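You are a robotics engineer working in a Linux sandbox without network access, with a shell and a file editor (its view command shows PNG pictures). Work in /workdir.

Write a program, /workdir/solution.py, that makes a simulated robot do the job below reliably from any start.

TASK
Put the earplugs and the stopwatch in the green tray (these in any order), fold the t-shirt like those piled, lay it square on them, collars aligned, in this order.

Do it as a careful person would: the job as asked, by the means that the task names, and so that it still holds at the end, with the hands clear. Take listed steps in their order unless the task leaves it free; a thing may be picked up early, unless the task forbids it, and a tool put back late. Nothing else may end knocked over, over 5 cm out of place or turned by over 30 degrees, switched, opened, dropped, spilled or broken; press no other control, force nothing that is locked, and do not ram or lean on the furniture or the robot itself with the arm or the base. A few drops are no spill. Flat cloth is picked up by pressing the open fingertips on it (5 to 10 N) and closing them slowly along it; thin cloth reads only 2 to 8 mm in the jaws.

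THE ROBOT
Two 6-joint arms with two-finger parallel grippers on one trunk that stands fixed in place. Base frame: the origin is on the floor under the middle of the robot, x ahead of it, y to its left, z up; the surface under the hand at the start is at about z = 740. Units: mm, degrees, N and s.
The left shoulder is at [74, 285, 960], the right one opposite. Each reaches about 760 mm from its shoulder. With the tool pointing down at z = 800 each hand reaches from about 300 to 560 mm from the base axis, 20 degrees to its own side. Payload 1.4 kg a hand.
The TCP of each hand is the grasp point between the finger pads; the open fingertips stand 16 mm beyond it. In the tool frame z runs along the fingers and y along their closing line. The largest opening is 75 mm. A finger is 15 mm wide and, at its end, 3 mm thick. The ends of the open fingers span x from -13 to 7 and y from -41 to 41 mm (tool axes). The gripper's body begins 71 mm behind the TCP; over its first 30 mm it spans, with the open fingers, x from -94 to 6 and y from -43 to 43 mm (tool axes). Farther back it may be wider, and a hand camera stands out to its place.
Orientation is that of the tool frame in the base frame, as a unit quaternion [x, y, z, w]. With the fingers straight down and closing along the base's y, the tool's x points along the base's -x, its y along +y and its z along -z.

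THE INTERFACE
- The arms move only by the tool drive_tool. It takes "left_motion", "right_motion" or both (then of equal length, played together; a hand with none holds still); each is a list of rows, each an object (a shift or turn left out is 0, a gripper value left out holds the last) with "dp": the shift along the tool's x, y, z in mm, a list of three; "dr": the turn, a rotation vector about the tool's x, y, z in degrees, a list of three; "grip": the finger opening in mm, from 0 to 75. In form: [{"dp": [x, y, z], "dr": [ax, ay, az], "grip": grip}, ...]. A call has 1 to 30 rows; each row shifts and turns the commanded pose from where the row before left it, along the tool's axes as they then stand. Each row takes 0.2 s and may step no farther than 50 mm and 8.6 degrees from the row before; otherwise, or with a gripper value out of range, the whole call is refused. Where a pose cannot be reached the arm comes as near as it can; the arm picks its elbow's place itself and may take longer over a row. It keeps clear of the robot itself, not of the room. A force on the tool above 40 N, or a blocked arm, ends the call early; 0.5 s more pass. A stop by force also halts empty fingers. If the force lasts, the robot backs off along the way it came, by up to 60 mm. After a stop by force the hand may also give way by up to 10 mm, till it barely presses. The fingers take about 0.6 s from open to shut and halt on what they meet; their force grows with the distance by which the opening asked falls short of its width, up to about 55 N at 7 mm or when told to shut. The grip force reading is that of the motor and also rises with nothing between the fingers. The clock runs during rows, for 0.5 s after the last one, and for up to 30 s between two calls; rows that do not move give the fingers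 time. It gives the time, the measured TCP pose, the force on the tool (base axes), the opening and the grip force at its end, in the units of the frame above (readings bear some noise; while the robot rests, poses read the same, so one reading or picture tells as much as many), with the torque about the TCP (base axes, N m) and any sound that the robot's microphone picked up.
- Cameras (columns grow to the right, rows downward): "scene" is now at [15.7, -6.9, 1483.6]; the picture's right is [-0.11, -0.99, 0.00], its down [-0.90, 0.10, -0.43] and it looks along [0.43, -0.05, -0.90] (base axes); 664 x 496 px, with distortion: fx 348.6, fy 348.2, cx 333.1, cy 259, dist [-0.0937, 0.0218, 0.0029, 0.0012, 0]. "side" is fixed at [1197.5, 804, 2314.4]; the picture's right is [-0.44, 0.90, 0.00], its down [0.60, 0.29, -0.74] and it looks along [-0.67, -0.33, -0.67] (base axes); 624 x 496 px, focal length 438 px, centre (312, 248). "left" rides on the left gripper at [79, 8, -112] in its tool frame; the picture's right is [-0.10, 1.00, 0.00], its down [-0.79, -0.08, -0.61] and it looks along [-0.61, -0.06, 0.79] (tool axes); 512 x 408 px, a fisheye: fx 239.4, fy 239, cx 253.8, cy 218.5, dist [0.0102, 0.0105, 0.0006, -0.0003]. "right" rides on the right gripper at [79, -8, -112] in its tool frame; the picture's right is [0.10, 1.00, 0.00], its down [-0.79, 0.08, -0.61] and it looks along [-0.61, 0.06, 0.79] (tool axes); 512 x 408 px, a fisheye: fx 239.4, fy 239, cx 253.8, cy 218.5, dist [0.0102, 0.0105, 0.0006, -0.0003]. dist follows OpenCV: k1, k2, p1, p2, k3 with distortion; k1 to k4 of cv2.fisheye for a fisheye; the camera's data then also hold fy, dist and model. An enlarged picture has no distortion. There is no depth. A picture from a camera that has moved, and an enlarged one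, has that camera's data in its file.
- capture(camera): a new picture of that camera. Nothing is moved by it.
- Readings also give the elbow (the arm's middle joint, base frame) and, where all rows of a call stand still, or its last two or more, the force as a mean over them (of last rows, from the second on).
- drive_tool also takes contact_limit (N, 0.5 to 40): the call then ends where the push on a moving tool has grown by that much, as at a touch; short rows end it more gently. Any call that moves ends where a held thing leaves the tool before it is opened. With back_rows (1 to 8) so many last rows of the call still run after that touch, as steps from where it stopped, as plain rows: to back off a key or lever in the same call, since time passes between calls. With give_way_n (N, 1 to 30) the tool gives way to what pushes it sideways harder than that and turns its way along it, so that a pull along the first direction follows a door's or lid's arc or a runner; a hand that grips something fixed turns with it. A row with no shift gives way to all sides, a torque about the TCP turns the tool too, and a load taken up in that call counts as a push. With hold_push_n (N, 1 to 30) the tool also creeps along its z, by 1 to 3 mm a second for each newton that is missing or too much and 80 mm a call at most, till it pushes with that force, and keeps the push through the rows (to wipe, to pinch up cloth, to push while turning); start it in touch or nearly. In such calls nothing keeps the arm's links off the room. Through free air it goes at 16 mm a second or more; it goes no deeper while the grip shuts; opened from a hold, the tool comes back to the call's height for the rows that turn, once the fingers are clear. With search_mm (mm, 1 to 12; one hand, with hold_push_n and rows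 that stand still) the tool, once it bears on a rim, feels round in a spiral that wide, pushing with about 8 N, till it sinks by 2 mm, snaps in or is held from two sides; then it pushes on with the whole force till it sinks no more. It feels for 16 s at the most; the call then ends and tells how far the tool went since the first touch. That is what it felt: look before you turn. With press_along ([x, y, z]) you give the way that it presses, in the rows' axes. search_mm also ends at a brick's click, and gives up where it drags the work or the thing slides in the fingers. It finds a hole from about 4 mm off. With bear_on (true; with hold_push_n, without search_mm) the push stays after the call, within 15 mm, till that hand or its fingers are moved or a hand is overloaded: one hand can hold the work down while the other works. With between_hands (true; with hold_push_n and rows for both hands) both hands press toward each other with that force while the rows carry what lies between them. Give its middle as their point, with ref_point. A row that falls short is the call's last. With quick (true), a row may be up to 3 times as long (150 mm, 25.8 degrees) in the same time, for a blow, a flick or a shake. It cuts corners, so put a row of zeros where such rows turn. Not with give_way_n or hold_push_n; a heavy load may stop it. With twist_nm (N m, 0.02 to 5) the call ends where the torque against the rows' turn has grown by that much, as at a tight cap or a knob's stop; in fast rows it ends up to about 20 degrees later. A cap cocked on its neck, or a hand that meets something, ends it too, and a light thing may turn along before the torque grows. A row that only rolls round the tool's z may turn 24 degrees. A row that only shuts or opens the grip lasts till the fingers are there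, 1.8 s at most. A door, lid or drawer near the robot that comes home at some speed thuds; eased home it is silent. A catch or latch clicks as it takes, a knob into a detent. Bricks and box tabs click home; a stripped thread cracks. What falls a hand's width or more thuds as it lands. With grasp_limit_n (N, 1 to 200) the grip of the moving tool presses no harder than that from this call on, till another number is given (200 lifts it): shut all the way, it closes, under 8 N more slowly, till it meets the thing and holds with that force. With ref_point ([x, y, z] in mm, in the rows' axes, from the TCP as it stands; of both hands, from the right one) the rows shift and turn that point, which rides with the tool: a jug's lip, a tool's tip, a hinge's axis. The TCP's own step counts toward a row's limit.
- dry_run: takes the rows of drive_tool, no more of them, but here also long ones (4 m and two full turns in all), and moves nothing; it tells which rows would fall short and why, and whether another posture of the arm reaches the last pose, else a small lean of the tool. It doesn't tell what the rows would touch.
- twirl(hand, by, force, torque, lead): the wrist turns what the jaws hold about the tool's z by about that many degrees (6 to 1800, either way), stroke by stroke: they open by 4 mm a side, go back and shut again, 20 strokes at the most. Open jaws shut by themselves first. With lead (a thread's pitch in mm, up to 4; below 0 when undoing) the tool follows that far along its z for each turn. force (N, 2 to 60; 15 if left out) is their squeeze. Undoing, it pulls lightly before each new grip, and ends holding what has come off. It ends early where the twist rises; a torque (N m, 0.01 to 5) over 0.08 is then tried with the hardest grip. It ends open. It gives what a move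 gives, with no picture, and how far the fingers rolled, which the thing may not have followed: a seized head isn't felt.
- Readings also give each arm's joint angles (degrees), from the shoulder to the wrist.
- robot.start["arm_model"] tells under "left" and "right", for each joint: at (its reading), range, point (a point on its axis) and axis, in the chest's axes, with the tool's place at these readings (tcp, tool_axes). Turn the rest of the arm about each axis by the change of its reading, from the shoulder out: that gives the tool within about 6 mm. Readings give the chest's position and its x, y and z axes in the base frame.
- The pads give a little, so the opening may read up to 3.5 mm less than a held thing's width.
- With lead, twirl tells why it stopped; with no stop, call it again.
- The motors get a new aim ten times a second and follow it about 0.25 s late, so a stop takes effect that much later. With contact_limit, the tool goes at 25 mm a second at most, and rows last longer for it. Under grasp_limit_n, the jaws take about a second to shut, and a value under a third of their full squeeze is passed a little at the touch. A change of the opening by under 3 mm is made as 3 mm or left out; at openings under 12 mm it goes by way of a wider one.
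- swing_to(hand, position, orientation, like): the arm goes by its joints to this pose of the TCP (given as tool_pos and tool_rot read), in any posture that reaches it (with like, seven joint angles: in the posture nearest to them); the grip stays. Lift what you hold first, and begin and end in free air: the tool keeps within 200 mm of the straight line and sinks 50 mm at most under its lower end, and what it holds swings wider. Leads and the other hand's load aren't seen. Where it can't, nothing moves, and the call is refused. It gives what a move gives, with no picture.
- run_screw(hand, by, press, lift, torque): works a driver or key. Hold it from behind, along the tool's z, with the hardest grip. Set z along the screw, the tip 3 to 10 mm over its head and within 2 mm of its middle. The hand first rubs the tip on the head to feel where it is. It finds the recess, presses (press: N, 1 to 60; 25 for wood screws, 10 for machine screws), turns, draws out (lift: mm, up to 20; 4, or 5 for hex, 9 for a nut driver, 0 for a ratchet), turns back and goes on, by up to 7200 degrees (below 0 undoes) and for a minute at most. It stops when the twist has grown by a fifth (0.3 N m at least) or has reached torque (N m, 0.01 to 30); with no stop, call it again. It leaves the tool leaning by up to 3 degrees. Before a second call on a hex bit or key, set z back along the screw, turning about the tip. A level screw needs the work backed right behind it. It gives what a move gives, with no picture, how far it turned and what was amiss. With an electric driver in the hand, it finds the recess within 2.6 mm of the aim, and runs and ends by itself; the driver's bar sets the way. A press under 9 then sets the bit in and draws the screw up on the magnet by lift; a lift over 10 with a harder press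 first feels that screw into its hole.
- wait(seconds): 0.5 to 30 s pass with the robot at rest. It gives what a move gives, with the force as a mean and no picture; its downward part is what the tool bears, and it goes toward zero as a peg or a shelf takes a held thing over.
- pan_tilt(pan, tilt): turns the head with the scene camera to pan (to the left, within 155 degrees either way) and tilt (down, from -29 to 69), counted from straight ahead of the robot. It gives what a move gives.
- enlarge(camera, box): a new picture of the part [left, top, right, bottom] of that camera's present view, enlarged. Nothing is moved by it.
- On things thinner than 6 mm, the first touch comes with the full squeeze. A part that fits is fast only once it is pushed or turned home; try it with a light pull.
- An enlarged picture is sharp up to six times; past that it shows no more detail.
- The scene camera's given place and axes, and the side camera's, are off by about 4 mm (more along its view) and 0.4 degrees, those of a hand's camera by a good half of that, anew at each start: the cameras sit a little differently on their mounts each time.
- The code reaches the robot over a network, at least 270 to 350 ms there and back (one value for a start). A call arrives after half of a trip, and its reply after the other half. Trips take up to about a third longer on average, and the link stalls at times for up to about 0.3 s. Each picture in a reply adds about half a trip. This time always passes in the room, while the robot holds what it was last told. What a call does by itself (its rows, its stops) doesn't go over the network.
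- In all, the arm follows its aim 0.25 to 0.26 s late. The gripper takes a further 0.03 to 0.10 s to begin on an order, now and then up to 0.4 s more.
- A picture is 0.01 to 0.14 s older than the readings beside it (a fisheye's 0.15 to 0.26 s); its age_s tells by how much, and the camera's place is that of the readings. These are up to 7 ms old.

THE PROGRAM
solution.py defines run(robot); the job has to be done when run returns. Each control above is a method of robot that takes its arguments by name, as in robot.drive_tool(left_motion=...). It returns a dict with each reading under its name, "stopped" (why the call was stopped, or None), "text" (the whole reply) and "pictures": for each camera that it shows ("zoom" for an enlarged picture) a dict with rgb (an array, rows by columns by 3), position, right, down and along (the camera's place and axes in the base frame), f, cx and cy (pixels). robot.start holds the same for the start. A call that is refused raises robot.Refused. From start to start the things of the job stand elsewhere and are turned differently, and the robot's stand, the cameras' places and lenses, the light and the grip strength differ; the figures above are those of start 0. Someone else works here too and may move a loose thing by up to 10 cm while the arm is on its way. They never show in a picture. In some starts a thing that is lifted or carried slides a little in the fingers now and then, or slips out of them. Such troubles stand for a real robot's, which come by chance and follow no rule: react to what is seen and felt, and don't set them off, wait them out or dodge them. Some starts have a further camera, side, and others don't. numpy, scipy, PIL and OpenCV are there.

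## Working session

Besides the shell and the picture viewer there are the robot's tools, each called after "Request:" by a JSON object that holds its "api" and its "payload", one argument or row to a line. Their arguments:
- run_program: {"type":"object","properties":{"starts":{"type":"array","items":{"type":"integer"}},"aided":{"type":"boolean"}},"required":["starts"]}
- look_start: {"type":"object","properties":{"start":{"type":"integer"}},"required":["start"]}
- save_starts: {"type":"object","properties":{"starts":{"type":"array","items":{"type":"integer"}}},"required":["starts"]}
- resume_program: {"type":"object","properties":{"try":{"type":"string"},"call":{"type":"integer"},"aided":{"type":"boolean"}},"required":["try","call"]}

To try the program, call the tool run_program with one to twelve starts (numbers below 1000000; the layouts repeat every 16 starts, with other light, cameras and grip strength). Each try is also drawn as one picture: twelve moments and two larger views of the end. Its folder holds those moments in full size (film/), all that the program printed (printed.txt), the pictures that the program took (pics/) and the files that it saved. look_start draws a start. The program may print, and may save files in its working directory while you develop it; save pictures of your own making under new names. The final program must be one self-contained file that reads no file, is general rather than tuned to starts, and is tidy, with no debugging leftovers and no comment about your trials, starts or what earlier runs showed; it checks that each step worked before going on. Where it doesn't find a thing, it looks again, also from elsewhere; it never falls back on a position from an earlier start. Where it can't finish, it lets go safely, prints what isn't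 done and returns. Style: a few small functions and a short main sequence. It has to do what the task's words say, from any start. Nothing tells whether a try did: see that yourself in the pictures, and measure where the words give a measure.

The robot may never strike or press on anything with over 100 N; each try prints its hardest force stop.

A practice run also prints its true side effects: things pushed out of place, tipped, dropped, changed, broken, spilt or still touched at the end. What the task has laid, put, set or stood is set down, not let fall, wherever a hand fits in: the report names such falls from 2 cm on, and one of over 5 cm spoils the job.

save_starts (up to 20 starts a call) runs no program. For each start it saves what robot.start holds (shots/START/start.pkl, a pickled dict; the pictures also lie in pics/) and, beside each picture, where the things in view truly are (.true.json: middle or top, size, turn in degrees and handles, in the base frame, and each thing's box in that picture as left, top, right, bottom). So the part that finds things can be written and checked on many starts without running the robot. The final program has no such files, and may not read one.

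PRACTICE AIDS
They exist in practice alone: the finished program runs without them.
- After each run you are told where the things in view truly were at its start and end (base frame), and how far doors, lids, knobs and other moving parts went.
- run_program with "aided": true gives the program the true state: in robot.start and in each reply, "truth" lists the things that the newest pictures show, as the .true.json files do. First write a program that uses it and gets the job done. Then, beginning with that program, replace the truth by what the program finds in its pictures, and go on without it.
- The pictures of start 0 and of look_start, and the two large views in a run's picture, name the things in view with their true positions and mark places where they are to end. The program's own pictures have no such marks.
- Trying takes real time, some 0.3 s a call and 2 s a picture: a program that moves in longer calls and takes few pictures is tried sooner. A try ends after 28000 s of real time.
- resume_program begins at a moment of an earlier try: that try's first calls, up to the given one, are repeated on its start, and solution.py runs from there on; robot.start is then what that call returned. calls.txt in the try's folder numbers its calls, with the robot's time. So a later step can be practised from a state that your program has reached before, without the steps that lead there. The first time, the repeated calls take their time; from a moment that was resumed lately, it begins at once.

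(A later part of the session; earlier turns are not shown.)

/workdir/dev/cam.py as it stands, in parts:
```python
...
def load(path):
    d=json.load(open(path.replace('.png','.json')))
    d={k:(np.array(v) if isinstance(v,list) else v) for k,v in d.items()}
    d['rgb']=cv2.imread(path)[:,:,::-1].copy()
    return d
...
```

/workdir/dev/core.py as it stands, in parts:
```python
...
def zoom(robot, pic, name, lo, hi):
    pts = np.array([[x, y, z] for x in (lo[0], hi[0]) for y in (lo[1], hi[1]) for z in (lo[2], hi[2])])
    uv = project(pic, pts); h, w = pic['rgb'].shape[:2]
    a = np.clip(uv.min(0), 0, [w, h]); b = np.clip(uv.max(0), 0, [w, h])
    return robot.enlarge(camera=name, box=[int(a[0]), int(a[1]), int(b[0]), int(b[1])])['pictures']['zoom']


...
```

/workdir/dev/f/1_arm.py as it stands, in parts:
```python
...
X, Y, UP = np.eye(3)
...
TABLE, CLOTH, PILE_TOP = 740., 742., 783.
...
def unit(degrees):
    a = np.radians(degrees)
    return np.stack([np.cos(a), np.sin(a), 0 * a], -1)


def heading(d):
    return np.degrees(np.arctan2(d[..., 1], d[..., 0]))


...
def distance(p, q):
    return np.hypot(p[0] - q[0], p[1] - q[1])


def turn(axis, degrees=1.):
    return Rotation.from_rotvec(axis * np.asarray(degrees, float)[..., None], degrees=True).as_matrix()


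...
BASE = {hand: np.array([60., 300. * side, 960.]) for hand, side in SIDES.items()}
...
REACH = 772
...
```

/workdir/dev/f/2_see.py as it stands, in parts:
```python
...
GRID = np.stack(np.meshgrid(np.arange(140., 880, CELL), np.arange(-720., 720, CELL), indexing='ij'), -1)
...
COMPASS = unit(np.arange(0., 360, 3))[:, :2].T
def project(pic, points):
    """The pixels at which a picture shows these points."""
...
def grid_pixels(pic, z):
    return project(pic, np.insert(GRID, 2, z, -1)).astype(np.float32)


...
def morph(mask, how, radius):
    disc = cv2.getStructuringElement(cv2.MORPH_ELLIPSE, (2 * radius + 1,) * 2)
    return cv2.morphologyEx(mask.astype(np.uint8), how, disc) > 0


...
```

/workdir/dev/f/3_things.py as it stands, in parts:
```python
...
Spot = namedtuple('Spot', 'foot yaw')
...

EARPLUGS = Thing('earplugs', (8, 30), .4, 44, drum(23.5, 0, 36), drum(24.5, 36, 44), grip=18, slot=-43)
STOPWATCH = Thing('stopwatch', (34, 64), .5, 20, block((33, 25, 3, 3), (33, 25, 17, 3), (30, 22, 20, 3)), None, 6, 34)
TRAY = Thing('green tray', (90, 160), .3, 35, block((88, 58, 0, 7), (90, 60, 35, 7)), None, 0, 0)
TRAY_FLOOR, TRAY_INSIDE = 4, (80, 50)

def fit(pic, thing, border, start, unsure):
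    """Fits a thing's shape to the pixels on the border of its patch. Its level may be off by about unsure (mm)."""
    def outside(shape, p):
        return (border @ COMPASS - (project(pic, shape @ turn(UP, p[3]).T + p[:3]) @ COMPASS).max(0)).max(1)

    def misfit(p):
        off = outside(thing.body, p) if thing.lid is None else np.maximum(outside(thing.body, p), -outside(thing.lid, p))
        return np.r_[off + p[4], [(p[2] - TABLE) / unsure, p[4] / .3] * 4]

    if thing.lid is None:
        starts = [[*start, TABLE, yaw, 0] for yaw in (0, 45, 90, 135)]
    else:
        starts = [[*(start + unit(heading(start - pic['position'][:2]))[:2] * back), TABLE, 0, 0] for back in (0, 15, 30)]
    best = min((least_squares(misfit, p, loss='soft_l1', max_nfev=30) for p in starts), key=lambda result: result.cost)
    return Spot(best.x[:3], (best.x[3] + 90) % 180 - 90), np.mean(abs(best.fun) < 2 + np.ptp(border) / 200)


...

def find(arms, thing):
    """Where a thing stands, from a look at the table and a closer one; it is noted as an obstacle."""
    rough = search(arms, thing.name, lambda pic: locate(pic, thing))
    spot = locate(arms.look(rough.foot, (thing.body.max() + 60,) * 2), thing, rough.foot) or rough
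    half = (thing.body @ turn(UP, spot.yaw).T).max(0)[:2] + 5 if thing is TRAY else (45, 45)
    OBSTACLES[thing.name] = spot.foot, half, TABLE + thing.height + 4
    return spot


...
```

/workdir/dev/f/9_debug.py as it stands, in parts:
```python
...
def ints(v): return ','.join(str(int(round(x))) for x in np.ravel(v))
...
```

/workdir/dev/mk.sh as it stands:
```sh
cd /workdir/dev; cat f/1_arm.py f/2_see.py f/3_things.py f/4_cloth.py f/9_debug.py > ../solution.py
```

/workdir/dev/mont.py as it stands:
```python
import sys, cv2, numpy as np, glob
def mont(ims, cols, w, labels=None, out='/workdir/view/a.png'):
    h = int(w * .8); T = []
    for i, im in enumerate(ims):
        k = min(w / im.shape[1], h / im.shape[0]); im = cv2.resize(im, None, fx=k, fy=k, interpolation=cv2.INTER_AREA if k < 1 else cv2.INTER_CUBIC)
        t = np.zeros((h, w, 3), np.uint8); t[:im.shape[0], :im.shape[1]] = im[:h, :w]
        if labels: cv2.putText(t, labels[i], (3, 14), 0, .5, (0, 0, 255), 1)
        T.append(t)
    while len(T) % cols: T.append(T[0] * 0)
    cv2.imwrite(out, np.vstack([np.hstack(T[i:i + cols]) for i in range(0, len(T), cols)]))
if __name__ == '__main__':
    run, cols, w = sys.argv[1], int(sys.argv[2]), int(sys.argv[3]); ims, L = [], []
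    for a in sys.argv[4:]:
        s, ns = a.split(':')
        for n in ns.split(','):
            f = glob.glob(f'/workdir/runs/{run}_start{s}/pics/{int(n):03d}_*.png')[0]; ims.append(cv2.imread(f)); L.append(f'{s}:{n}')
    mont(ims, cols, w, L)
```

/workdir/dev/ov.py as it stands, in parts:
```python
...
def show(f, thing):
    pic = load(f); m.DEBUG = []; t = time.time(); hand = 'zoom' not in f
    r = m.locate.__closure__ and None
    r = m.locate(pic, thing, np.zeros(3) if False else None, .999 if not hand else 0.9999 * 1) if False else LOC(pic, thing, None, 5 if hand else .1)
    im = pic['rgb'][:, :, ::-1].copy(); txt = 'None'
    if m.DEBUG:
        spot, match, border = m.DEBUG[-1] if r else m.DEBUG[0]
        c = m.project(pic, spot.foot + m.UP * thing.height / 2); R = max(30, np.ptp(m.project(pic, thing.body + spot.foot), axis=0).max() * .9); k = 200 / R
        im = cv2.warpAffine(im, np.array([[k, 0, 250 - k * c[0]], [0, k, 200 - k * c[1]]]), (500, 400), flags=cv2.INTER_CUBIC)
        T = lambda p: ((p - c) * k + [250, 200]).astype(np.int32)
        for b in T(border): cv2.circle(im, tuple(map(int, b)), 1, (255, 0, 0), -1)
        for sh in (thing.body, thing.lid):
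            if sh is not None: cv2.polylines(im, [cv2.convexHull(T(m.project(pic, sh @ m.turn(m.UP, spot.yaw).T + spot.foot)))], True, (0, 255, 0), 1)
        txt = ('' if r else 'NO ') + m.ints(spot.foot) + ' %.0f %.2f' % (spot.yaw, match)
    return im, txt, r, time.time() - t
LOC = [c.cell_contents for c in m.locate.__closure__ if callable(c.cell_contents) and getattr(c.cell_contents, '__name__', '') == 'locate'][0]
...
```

View /workdir/view/a.png

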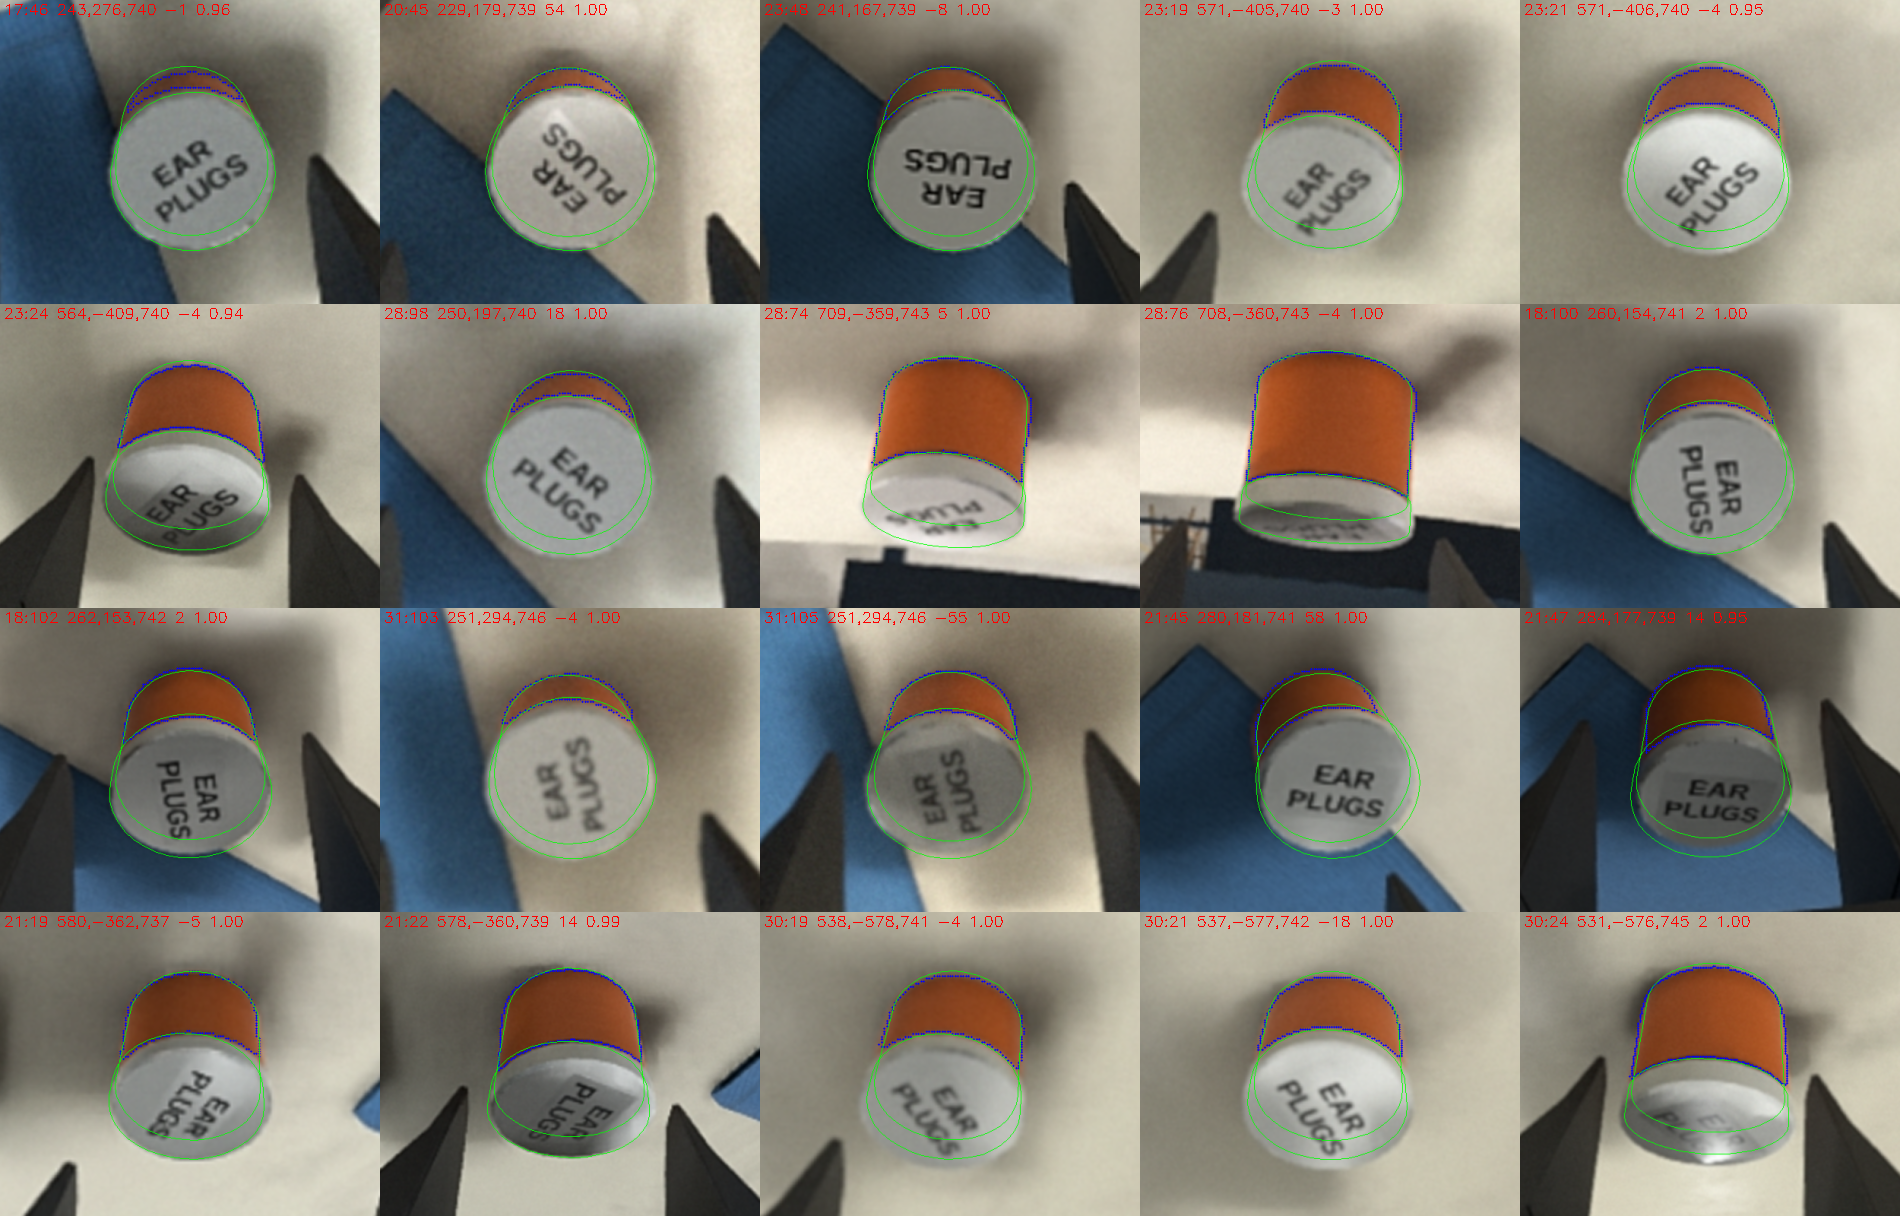

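```bash
cd /workdir/dev; python ov.py 020 STOPWATCH 5 380 16:19,21,44,46 18:19,21,45,47 21:78,80,103,105 28:19,21,44,46 31:19,21,46,49; cat > allz.py <<'E'
import sys, glob, json, numpy as np
from ov import m, LOC, load
for d in sorted(glob.glob(f'/workdir/runs/{sys.argv[1]}_start*')):
    out = []
    zs = sorted(glob.glob(d + '/pics/*_zoom.png'))
    whole = [f for f in zs if json.load(open(f.replace('.png', '.json')))['f'] < 430]
    for f in (whole[0], whole[-1]):
        pic = load(f)
        for th in (m.EARPLUGS, m.STOPWATCH, m.TRAY):
            m.DEBUG = []; r = LOC(pic, th)
            out.append((m.ints([*r.foot[:2], r.yaw]) if r else 'NONE') + '(' + ' '.join('%.2f' % x[1] for x in m.DEBUG) + ')')
        out.append('|')
    print(d[-2:], *out)
E
python allz.py 020
```

```text
0.35078930854797363
16 585,-547,5(1.00) 508,-405,-80(0.77) 521,315,0(0.90) | 275,114,40(1.00) 560,322,0(1.00) 522,322,0(0.91) |
17 562,-325,-30(1.00) 547,-230,1(0.43 0.76) 498,467,0(0.85) | 238,277,-16(0.66 0.92) 547,-230,-3(0.46 0.75) 498,467,0(0.85) |
18 679,-492,0(0.35 1.00) 545,-480,29(0.84) 509,325,0(0.96) | 822,227,-21(0.29 0.67 0.88 1.00) 539,330,-3(1.00) 509,325,0(0.96) |
20 580,-500,21(1.00) 554,-414,-86(0.56 0.78) 511,359,1(0.90) | 241,175,-1(1.00) 553,-414,-83(0.52 0.79) 511,359,1(0.89) |
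21 573,-359,80(1.00) 565,-462,-15(0.85) 552,364,1(0.90) | NONE() 588,365,-10(0.84) 552,359,1(0.89) |
23 555,-389,1(1.00) 688,-312,-3(0.54 1.00) 496,372,1(0.89) | 241,166,-37(1.00) 688,-312,0(0.51 1.00) 496,372,1(0.88) |
26 749,-207,81(1.00) 511,-418,48(0.59 0.79) 496,474,0(0.85) | NONE() 530,476,0(0.54 1.00) 495,476,1(0.86) |
27 561,-339,85(1.00) 565,-470,-76(0.81) 565,469,1(0.86) | 523,468,-87(0.89) 603,467,0(0.96) 565,465,-1(0.86) |
28 709,-352,15(1.00) 533,-360,1(0.46 0.82) 505,374,-1(0.88) | 255,208,-14(1.00) 551,375,0(0.47 0.95) 505,374,-1(0.88) |
29 774,-382,-15(1.00) 549,-479,67(0.47 0.75) 505,317,0(0.93) | 250,155,-5(1.00) 539,322,-4(0.44 0.70) 505,324,0(0.91) |
30 535,-558,-10(1.00) 537,-394,-48(0.62 1.00) 505,325,1(0.93) | 257,122,24(1.00) 537,-394,-48(0.62 1.00) 505,325,1(0.93) |
31 691,-346,9(1.00) 465,-484,-19(0.50 0.73) 510,473,0(0.85) | 482,474,-4(0.87) 546,478,3(0.52 1.00) 509,473,0(0.85) |
```

View /workdir/view/a.png

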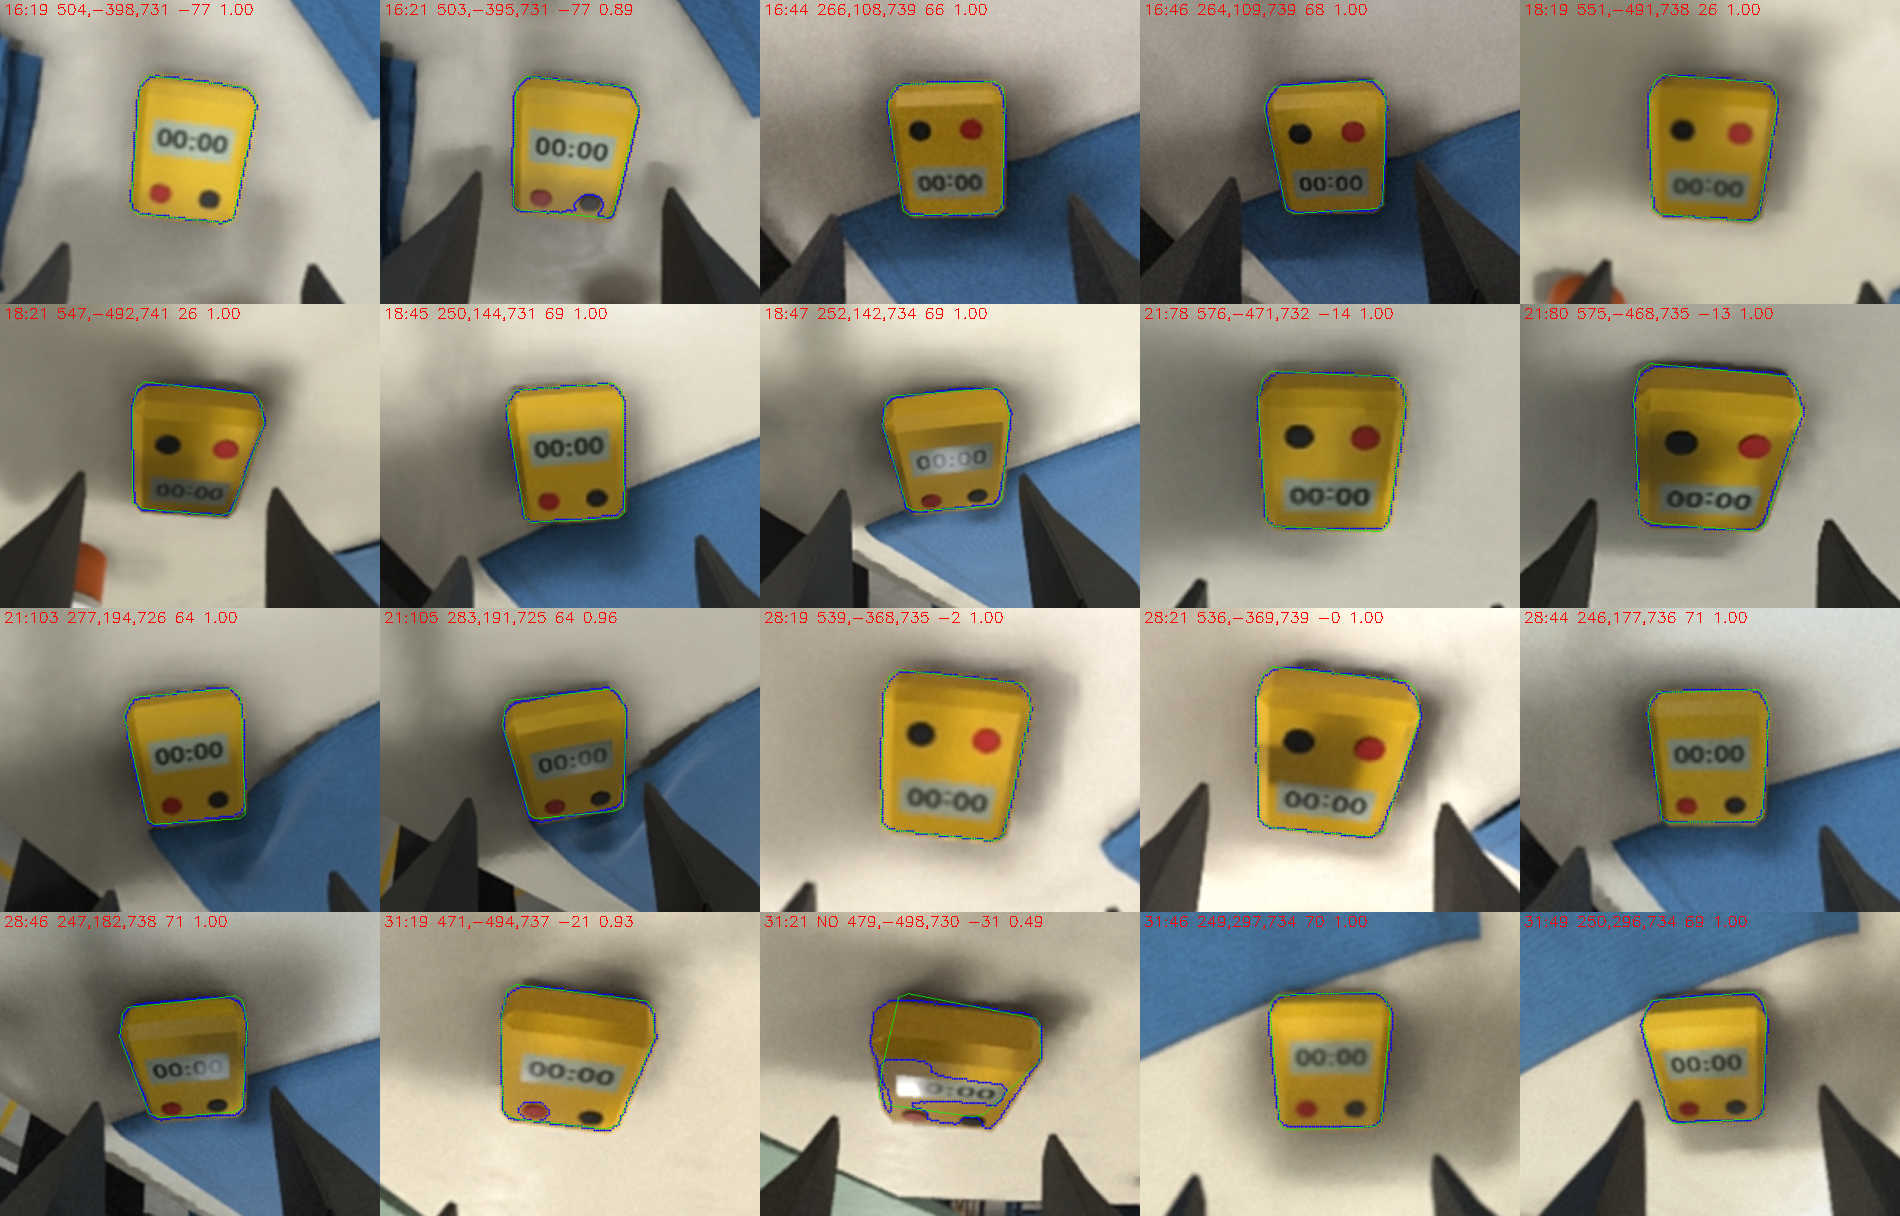

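```bash
cd /workdir/dev; for s in 18 21 27 31; do ls ../runs/020_start$s/pics | grep zoom.png | tail -4 | tr '\n' ' '; echo; done; python - <<'E'
import glob, cv2
from mont import mont
ims=[];L=[]
for s in (18,21,27,31):
    for f in sorted(glob.glob(f'/workdir/runs/020_start{s}/pics/*zoom.png'))[-3:]:
        ims.append(cv2.imread(f)); L.append(f[-25:])
mont(ims,3,560,L)
E
```

```text
116_zoom.png 117_zoom.png 118_zoom.png 120_zoom.png 
120_zoom.png 121_zoom.png 122_zoom.png 123_zoom.png 
157_zoom.png 158_zoom.png 159_zoom.png 160_zoom.png 
136_zoom.png 137_zoom.png 138_zoom.png 139_zoom.png 
```

View /workdir/view/a.png

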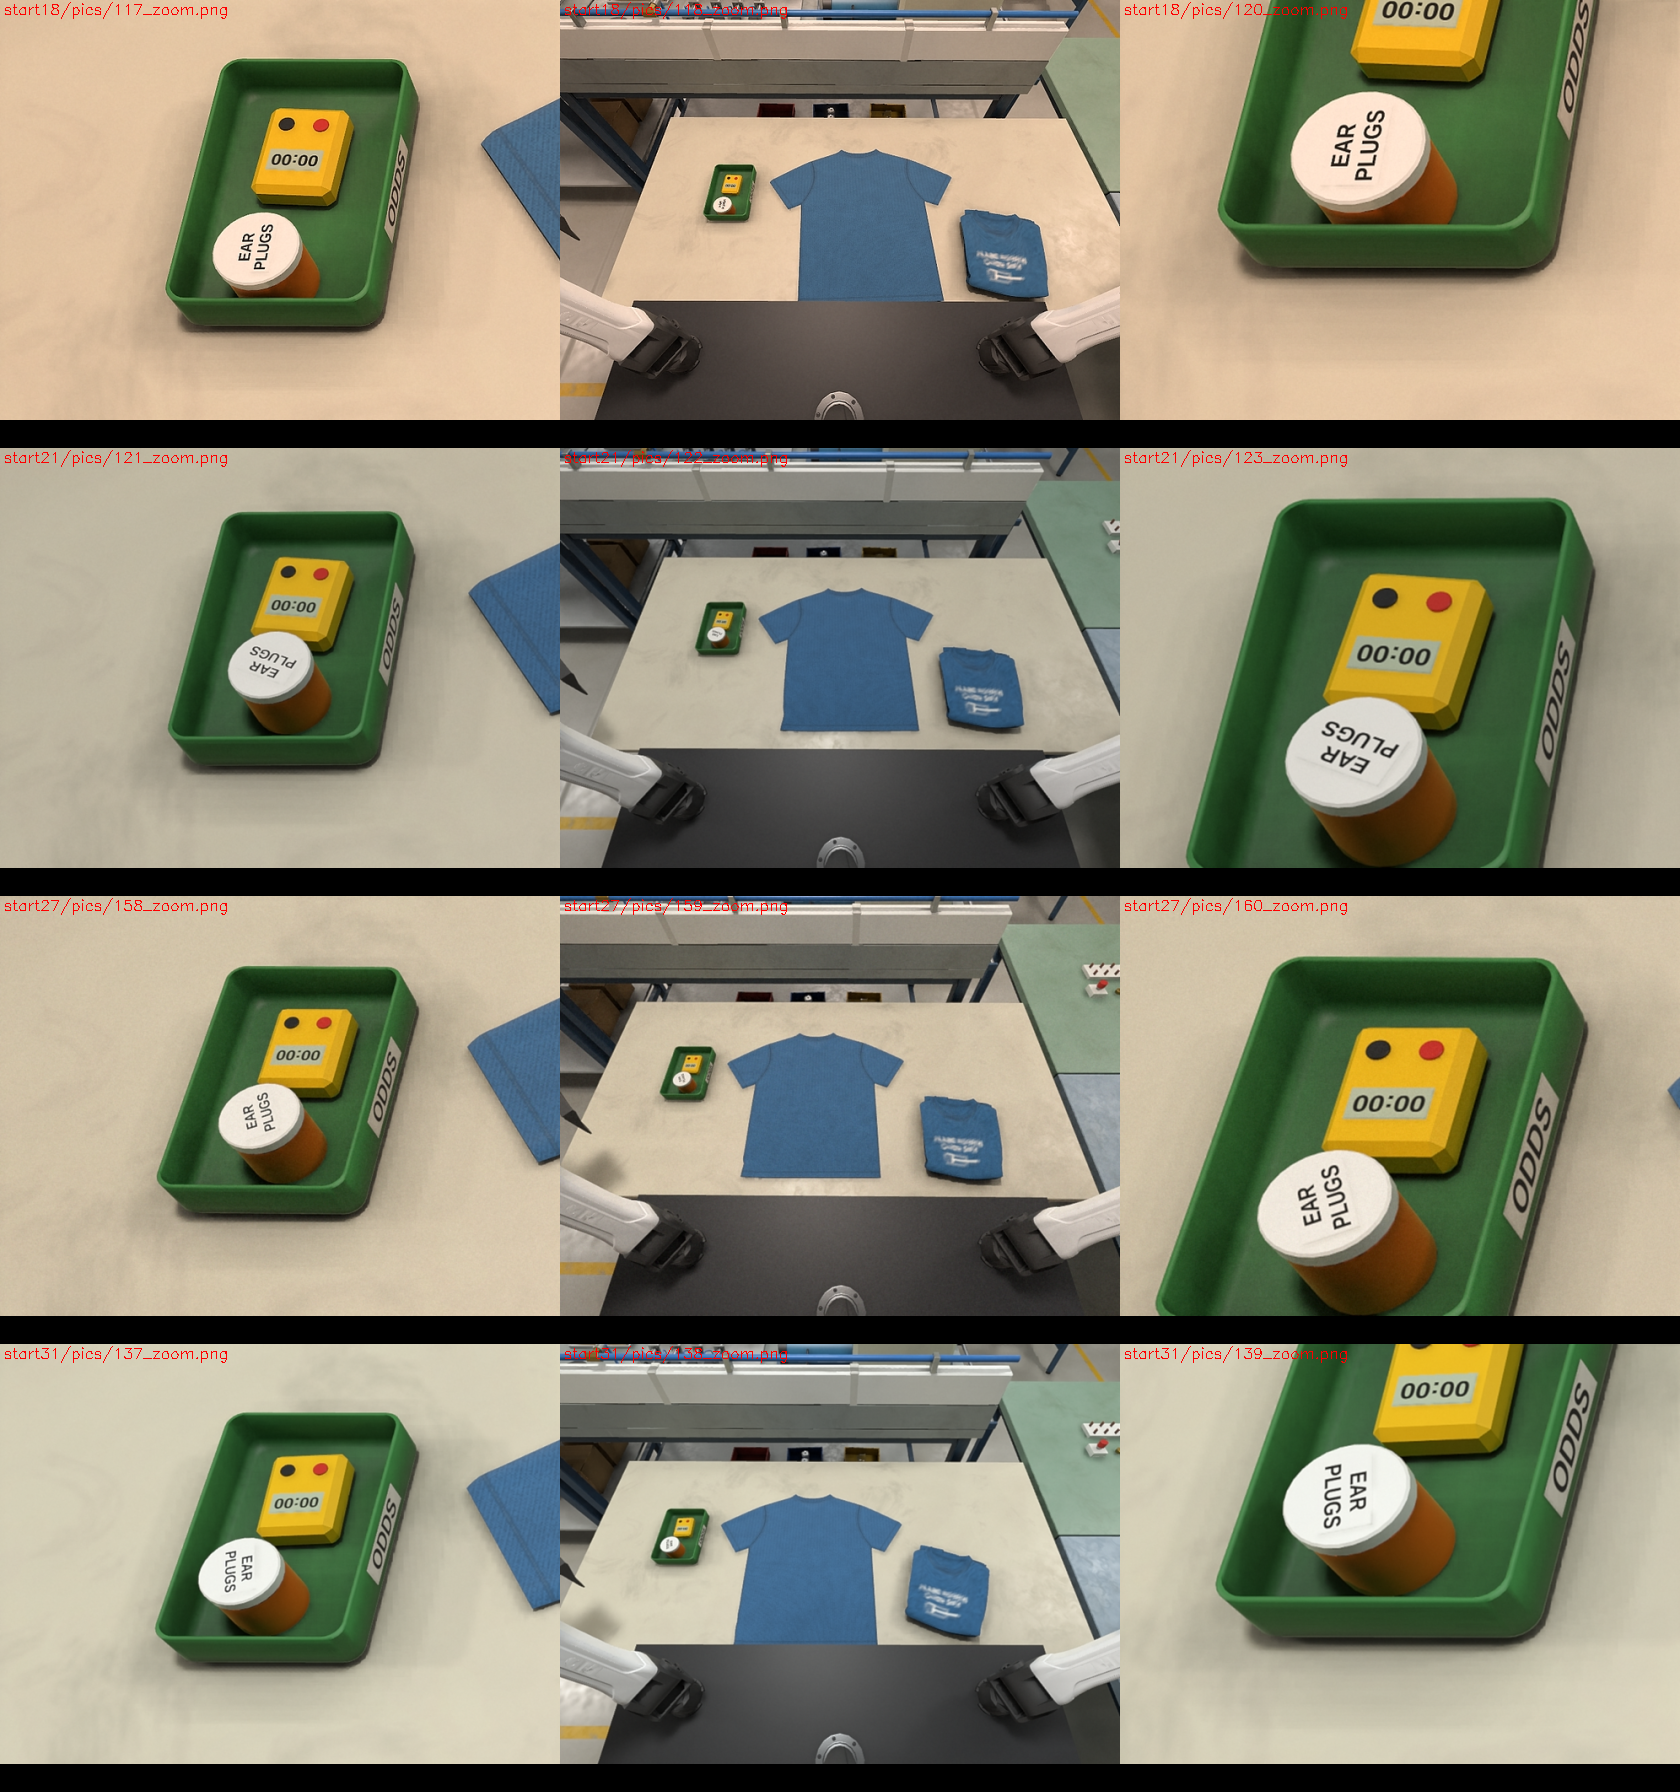

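```bash
cd /workdir/dev; python - <<'E'
import glob, cv2, numpy as np, json
from ov import m, LOC, load
def bal(rgb):
    rgb=cv2.GaussianBlur(rgb,(0,0),.7).astype(np.float32)
    s=rgb[::4,::4].reshape(-1,3); l=s.min(1)
    w=np.median(s[l>np.percentile(l,80)],0)
    return rgb/w*220, w
def stats(f,lo,hi):
    pic=load(f); b,w=bal(pic['rgb']); h,s,v=np.moveaxis(cv2.cvtColor(b,cv2.COLOR_RGB2HSV),-1,0)
    k=m.morph((s>.55)&(v>40)&(h<70),cv2.MORPH_ERODE,2)
    hist=np.histogram(h[k],np.arange(0,72,3))[0]
    print(f[-27:],m.ints(w).ljust(12),' '.join('%4d'%x if x else '   .' for x in hist//10))
print(' '*40,' '.join('%4d'%x for x in range(0,69,3)))
for s in (18,21,27,31):
    stats(sorted(glob.glob(f'/workdir/runs/020_start{s}/pics/*zoom.png'))[-3],0,0)
for d in sorted(glob.glob('/workdir/runs/020_start*')):
    z=sorted(glob.glob(d+'/pics/*zoom.png')); stats(z[3],0,0); stats(z[5],0,0)
for d in sorted(glob.glob('/workdir/runs/020_start*')):
    z=sorted(glob.glob(d+'/pics/*right.png')); stats(z[2],0,0)
E
```

```text
                                            0    3    6    9   12   15   18   21   24   27   30   33   36   39   42   45   48   51   54   57   60   63   66
0_start18/pics/117_zoom.png 232,201,168    12    2    1    1    .    .    1    .    7  125   28    1    .    2    2  541  130   56   18   34   16    1    .
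0_start21/pics/121_zoom.png 193,186,165     9    2    1    .    1    1    1    .    1   45  105   65   49   33   18  522   26   32   50    3    .    .    .
0_start27/pics/158_zoom.png 215,200,173     8    1    1    1    .    1    .    1    .   87   93   60   37   30   27  501   48   37   49   11   15    .    .
0_start31/pics/137_zoom.png 217,211,188     8    2    1    .    1    1    .    .    2  137   76   39   27   19   14  530   56   60   37   22   12    4    .
0_start16/pics/008_zoom.png 212,207,188     .    .    .    1    1   42  580  273    1    2    2    2    2  110   30  935    .    .    .    .    .    .    .
0_start16/pics/010_zoom.png 207,201,183     .    .    .    2    1    1  117  317    1    2    2    3    3  148   83 1870    .    .    .    .    .    .    .
0_start17/pics/008_zoom.png 247,249,229    37    4    2    2    2    1  660  153    2    1    1    1    2    5  245  305  522  767    .    .    .    .    .
0_start17/pics/010_zoom.png 247,249,230    42    4    3    2    2    4  649  204    2    1    2    2    2    3  269  324  662  874    .    .    .    .    .
0_start18/pics/008_zoom.png 231,200,167     .    .    .    .    .   16  563  386    .    .    .    .    .    .   14  457    .    .    .    .    .    .    .
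0_start18/pics/010_zoom.png 232,201,167     .    .    .    .    .    1   33    2    2    1    2    1    2    6  128 1804    1    .    .    .    .    .    .
0_start20/pics/008_zoom.png 239,229,202     2    .    .    1    1   21  623  221    1    1    1    2    2   80  277 1540   17    .    .    .    .    .    .
0_start20/pics/010_zoom.png 235,225,197     1    .    1    1    1   43  686  200    1    1    2    2    2  104  287 1645   24    .    .    .    .    .    .
0_start21/pics/008_zoom.png 190,182,161    11    2    2    2    1   43  788    5    2    1    2    3    3   37  278  814    .    .    .    .    .    .    .
0_start21/pics/010_zoom.png 190,183,162     3    2    2    2    2   49  431    2    2    1    2    3    3  126  313 1430    .    .    .    .    .    .    .
0_start23/pics/008_zoom.png 225,217,192     .    .    .    .    .   67  681   92    .    .    .    .    .    .    .    .    .    .    .    .    .    .    .
0_start23/pics/010_zoom.png 220,212,188     4    2    1    2    1    1    2    2    1    2    2    2    2   10  416 1600    5    .    .    .    .    .    .
0_start26/pics/008_zoom.png 189,187,171     .    .    .    .    .   28  997   27    .    .    .    .    .    7   99    2    .    .    .    .    .    .    .
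0_start26/pics/010_zoom.png 194,192,177     .    .    .    .    1    2    2    1    1    2    1    3    3   14  389 1546    .    .    .    .    .    .    .
0_start27/pics/008_zoom.png 213,198,171     .    .    .    .    .   90  719   42    .    .    .    .    .    .  167  246    .    .    .    .    .    .    .
0_start27/pics/010_zoom.png 214,199,173     .    .    1    1    2   38   35    2    1    2    2    3    3  142  278 1592    1    .    .    .    .    .    .
0_start28/pics/008_zoom.png 255,255,250     .    .    .    .    .    .  613  362    .    .    .    .    .    .    .    .    .    .    .    .    .    .    .
0_start28/pics/010_zoom.png 255,255,252    40    5    3    2    2    1    1    2    2    1    1    1    1   17  410  274  282   37  914   87    .    .    .
0_start29/pics/008_zoom.png 255,255,254     .    .    .    .    .    .    2 1041    .    .    .    .    .    .    .    .    .    .    .    .    .    .    .
0_start29/pics/010_zoom.png 255,255,255    18   20    4    1    1    1    .    1    .    .    .    .    .    .   85  406  185  333   34  151  342    .    .
0_start30/pics/008_zoom.png 208,206,188     .    .    .    .    .   35  628  186    .    .    .    .    .    .    .   18    .    .    .    .    .    .    .
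0_start30/pics/010_zoom.png 203,199,180     .    .    .    1    1    1    2    1    1    2    2    2    3    8  183 1720   19    .    .    .    .    .    .
0_start31/pics/008_zoom.png 216,211,188     .    .    .    .    .   26  759  168    .    .    .    .    .    .    .    .    .    .    .    .    .    .    .
0_start31/pics/010_zoom.png 222,216,194     .    .    .    .    1    1    1    1    2    2    2    2    3    6  384 1513    .    .    .    .    .    .    .
_start16/pics/021_right.png 187,185,171     .    .    .    .    .    .   52   22    .    .    .    .    1    3  144  176    .    .    .    .    .    .    .
_start17/pics/021_right.png 236,237,214     1    1    .    .    .    .  304   31    .    .    .    .    1   42  109  160   92    .    .    .    .    .    .
_start18/pics/021_right.png 209,203,182     .    .    .    .    1    1   36    1    1    1    1    1    2    3  240  170    .    .    .    .    .    .    .
_start20/pics/021_right.png 217,206,182     2    1    .    1    1    1  236   32    1    1    1    1    2   29  131  467    .    .    .    .    .    .    .
_start21/pics/022_right.png 195,193,178     .    .    .    .    .    2  238    7    1    .    1    1    2   26  266   38    .    .    .    .    .    .    .
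_start23/pics/021_right.png 209,205,185     .    .    .    .    .   22    7    .    .    .    .    .    .    .   11   24    .    .    .    .    .    .    .
_start26/pics/021_right.png 179,172,156     1    1    1    1    1    .   13   14    1    1    1    1    2    4  320   79    .    .    .    .    .    .    .
_start27/pics/021_right.png 181,171,152     .    .    .    .    .    4   79  102    .    .    .    .    .    .    9   31    .    .    .    .    .    .    .
_start28/pics/021_right.png 255,255,249     4    2    1    1    1    .   68    1    1    1    1    2    2  132  290    .    .    .    .    .    .    .    .
_start29/pics/021_right.png 254,254,250     .    .    .    .    .    .    .    .    .    .    .    .    .    1   84  210    2    .    .    .    .    .    .
_start30/pics/021_right.png 200,196,176     .    .    .    .    .   13   63    .    .    .    .    .    .   32   26  149    .    .    .    .    .    .    .
_start31/pics/021_right.png 215,204,182     .    .    .    .    .    .   36   12    .    .    .    .    .    2  275   34    .    .    .    .    .    .    .
```

```bash
cd /workdir/dev; python - <<'E'
p='f/3_things.py'; s=open(p).read()
a=s.index("def fit("); b=s.index("def find(")
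new='''def hull_area(pixels):
    return cv2.contourArea(cv2.convexHull(pixels.astype(np.float32)))


def fit(pic, thing, patch, start, unsure):
    """The spot at which a thing would show as this patch of pixels, if any. Its level may be off by about unsure (mm)."""
    border = cv2.findContours(patch, cv2.RETR_EXTERNAL, cv2.CHAIN_APPROX_NONE)[0][0][:, 0]
    border = border[::1 + len(border) // 120]

    def shown(shape, p):
        return project(pic, shape @ turn(UP, p[3]).T + p[:3])

    def outside(shape, p):
        return (border @ COMPASS - (shown(shape, p) @ COMPASS).max(0)).max(1)

    def misfit(p):
        off = outside(thing.body, p) if thing.lid is None else np.maximum(outside(thing.body, p), -outside(thing.lid, p))
        return np.r_[off + p[4], [(p[2] - TABLE) / unsure, p[4] / .3] * 4]

    away = unit(heading(start - pic['position'][:2]))[:2]
    starts = [[*(start + away * i * 8 * (thing is EARPLUGS)), TABLE, i * 45, 0] for i in range(4)]
    best = min((least_squares(misfit, p, loss='soft_l1', max_nfev=30) for p in starts), key=lambda result: result.cost)
    area = hull_area(shown(thing.body, best.x))
    if thing.lid is not None:
        area = hull_area(shown(np.r_[thing.body, thing.lid], best.x)) - hull_area(shown(thing.lid, best.x))
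    if DEBUG is not None: DEBUG.append((Spot(best.x[:3], best.x[3]), np.mean(abs(best.fun) < 2 + np.ptp(border, axis=0).max() / 50), border, patch.sum() / area))
    if np.mean(abs(best.fun) < 2 + np.ptp(border, axis=0).max() / 50) > .55 and .35 < patch.sum() / area < 2:
        return Spot(best.x[:3], (best.x[3] + 90) % 180 - 90)
    return None
DEBUG = None

def locate(pic, thing, near=None, unsure=.1):
    """The spot of a thing in a picture: the largest patch within reach that has its colour and shape."""
    rgb = cv2.GaussianBlur(pic['rgb'], (0, 0), .7).astype(np.float32)
    white = np.median(rgb[rgb.min(2) >= np.percentile(rgb.min(2), 80)], 0)
    hue, vivid, light = np.moveaxis(cv2.cvtColor(rgb / white, cv2.COLOR_RGB2HSV), -1, 0)
    mask = (hue > thing.hues[0]) & (hue < thing.hues[1]) & (vivid > thing.vivid) & (light > .13)
    labels = cv2.connectedComponents(morph(mask, cv2.MORPH_CLOSE, 1).astype(np.uint8))[1].astype(np.float32)
    seen = cv2.remap(labels, grid_pixels(pic, TABLE + thing.height / 3), None, cv2.INTER_NEAREST).astype(int)
    for label in np.argsort(-np.bincount(seen.ravel())[1:])[:6] + 1:
        points, patch = GRID[seen == label], (labels == label).astype(np.uint8)
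        if len(points) < 25 or np.ptp(points @ COMPASS, axis=0).max() < .5 * np.ptp(thing.body):
            continue
        if thing.lid is None:
            cv2.fillConvexPoly(patch, cv2.convexHull(cv2.findNonZero(patch)), 1)
        spot = fit(pic, thing, patch, points.mean(0), unsure)
        if spot and min(distance(spot.foot, base) for base in BASE.values()) < REACH - 20:
            if near is None or distance(spot.foot, near) < 140:
                return spot
    return None


'''
s=s[:a]+new+s[b:]
s=s.replace("(8, 30), .4, 44","(8, 35), .35, 44").replace("(34, 64), .5, 20","(36, 68), .4, 20").replace("(90, 160), .3, 35","(90, 160), .25, 35")
open(p,'w').write(s)
s=open('ov.py').read()
s=s.replace("spot, match, border = m.DEBUG","spot, match, border, cov = m.DEBUG").replace("' %.0f %.2f' % (spot.yaw, match)","' %.0f %.2f %.2f' % (spot.yaw, match, cov)")
s=s.replace("    r = m.locate.__closure__ and None\n","")
open('ov.py','w').write(s)
s=open('allz.py').read()
s=s.replace("'%.2f' % x[1] for","'%.2f/%.1f' % (x[1], x[3]) for")
open('allz.py','w').write(s)
E
sh mk.sh; python allz.py 020; ls ../runs/020_start27/pics | grep left.png | tr '\n' ' '; python ov.py 020 TRAY 4 470 16:53 18:54,108 21:56,111 26:56 28:53 29:54 31:55,127 27:55,152
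```

```text
16 586,-547,-5(0.35/9.0 1.00/0.9) 509,-404,-80(0.41/1.8 1.00/1.0) 520,314,0(1.00/1.0) | 269,116,-52(0.46/6.8 0.71/2.1 1.00/0.4) 558,322,0(0.44/1.8 1.00/1.0) 522,322,0(1.00/1.0) |
17 562,-325,-86(1.00/0.8) 546,-230,0(0.44/1.7 1.00/0.9) 498,467,0(0.96/0.9) | 238,277,-36(0.73/0.3 0.92/0.6) 546,-230,0(0.42/1.7 1.00/0.9) 498,467,0(0.96/0.9) |
18 680,-492,-43(0.42/6.9 0.74/2.1 1.00/1.0) 545,-481,29(0.39/1.7 1.00/1.0) 508,324,0(1.00/1.0) | NONE(0.41/6.9 0.67/2.2 0.85/0.3 1.00/0.1) 539,330,-3(0.45/1.6 1.00/1.0) 508,324,0(1.00/1.0) |
20 580,-501,85(0.45/7.3 1.00/1.0) 554,-414,-87(0.44/1.9 1.00/1.0) 511,359,0(0.96/1.0) | 241,174,-84(0.46/7.2 0.72/1.9 1.00/0.7) 554,-414,-86(0.45/1.9 1.00/1.0) 511,359,0(0.96/1.0) |
21 573,-359,-51(0.38/8.9 1.00/0.8) 567,-462,-16(0.95/0.9) 552,363,0(0.96/0.9) | 513,362,41(0.39/8.8 0.84/0.5) 587,365,-7(1.00/1.0) 552,359,0(0.96/0.9) |
23 555,-390,-44(1.00/0.9) 687,-312,-4(0.45/1.8 1.00/0.9) 496,371,0(0.97/0.9) | 241,161,79(0.76/1.7 0.43/7.3 1.00/0.6) 687,-312,-4(0.45/1.8 1.00/0.9) 496,370,0(0.97/1.0) |
26 749,-208,59(1.00/0.9) 511,-418,47(0.43/1.8 1.00/0.9) 496,474,0(0.97/0.9) | NONE(1.00/0.1) 530,477,0(0.47/1.7 1.00/1.0) 495,474,0(0.97/0.9) |
27 561,-339,89(1.00/0.9) 565,-470,-75(1.00/1.0) 563,467,0(0.96/1.0) | 525,466,42(0.86/0.6) 602,467,0(0.99/1.0) 564,463,-1(0.96/1.0) |
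28 709,-352,15(1.00/1.0) 534,-361,0(0.40/1.8 1.00/0.9) 504,373,0(0.97/1.0) | 255,207,16(1.00/0.8) 551,376,0(0.42/1.9 1.00/1.0) 505,373,0(0.97/1.0) |
29 774,-382,-41(1.00/1.0) 549,-478,86(0.40/1.8 1.00/0.9) 505,316,0(1.00/1.0) | 250,155,-58(1.00/0.8) 539,322,-4(0.39/1.7 1.00/1.0) 505,323,0(1.00/1.0) |
30 535,-558,-10(0.38/6.8 0.78/1.9 1.00/0.9) 537,-394,-48(0.40/1.8 1.00/1.0) 505,324,0(1.00/1.0) | NONE(0.31/8.2) 537,-394,-48(0.40/1.8 1.00/1.0) 505,324,0(1.00/1.0) |
31 691,-346,79(1.00/0.9) 465,-484,-16(0.41/1.7 0.95/0.9) 510,473,0(0.97/1.0) | 468,485,30(0.93/0.7) 547,478,2(0.41/1.7 1.00/1.0) 510,472,0(0.97/0.9) |
000_left.png 049_left.png 052_left.png 058_left.png 106_left.png 108_left.png 122_left.png 124_left.png 140_left.png 143_left.png 149_left.png Traceback (most recent call last):
  File "/workdir/dev/ov.py", line 26, in <module>
    im, txt, r, t = show(glob.glob(f'/workdir/runs/{run}_start{s}/pics/{int(n):03d}_*.png')[0], thing); ims.append(im); L.append(f'{s}:{n} {txt}')
                         ~~~~~~~~~~~~~~~~~~~~~~~~~~~~~~~~~~~~~~~~~~~~~~~~~~~~~~~~~~~~~~~~~~^^^
IndexError: list index out of range
```

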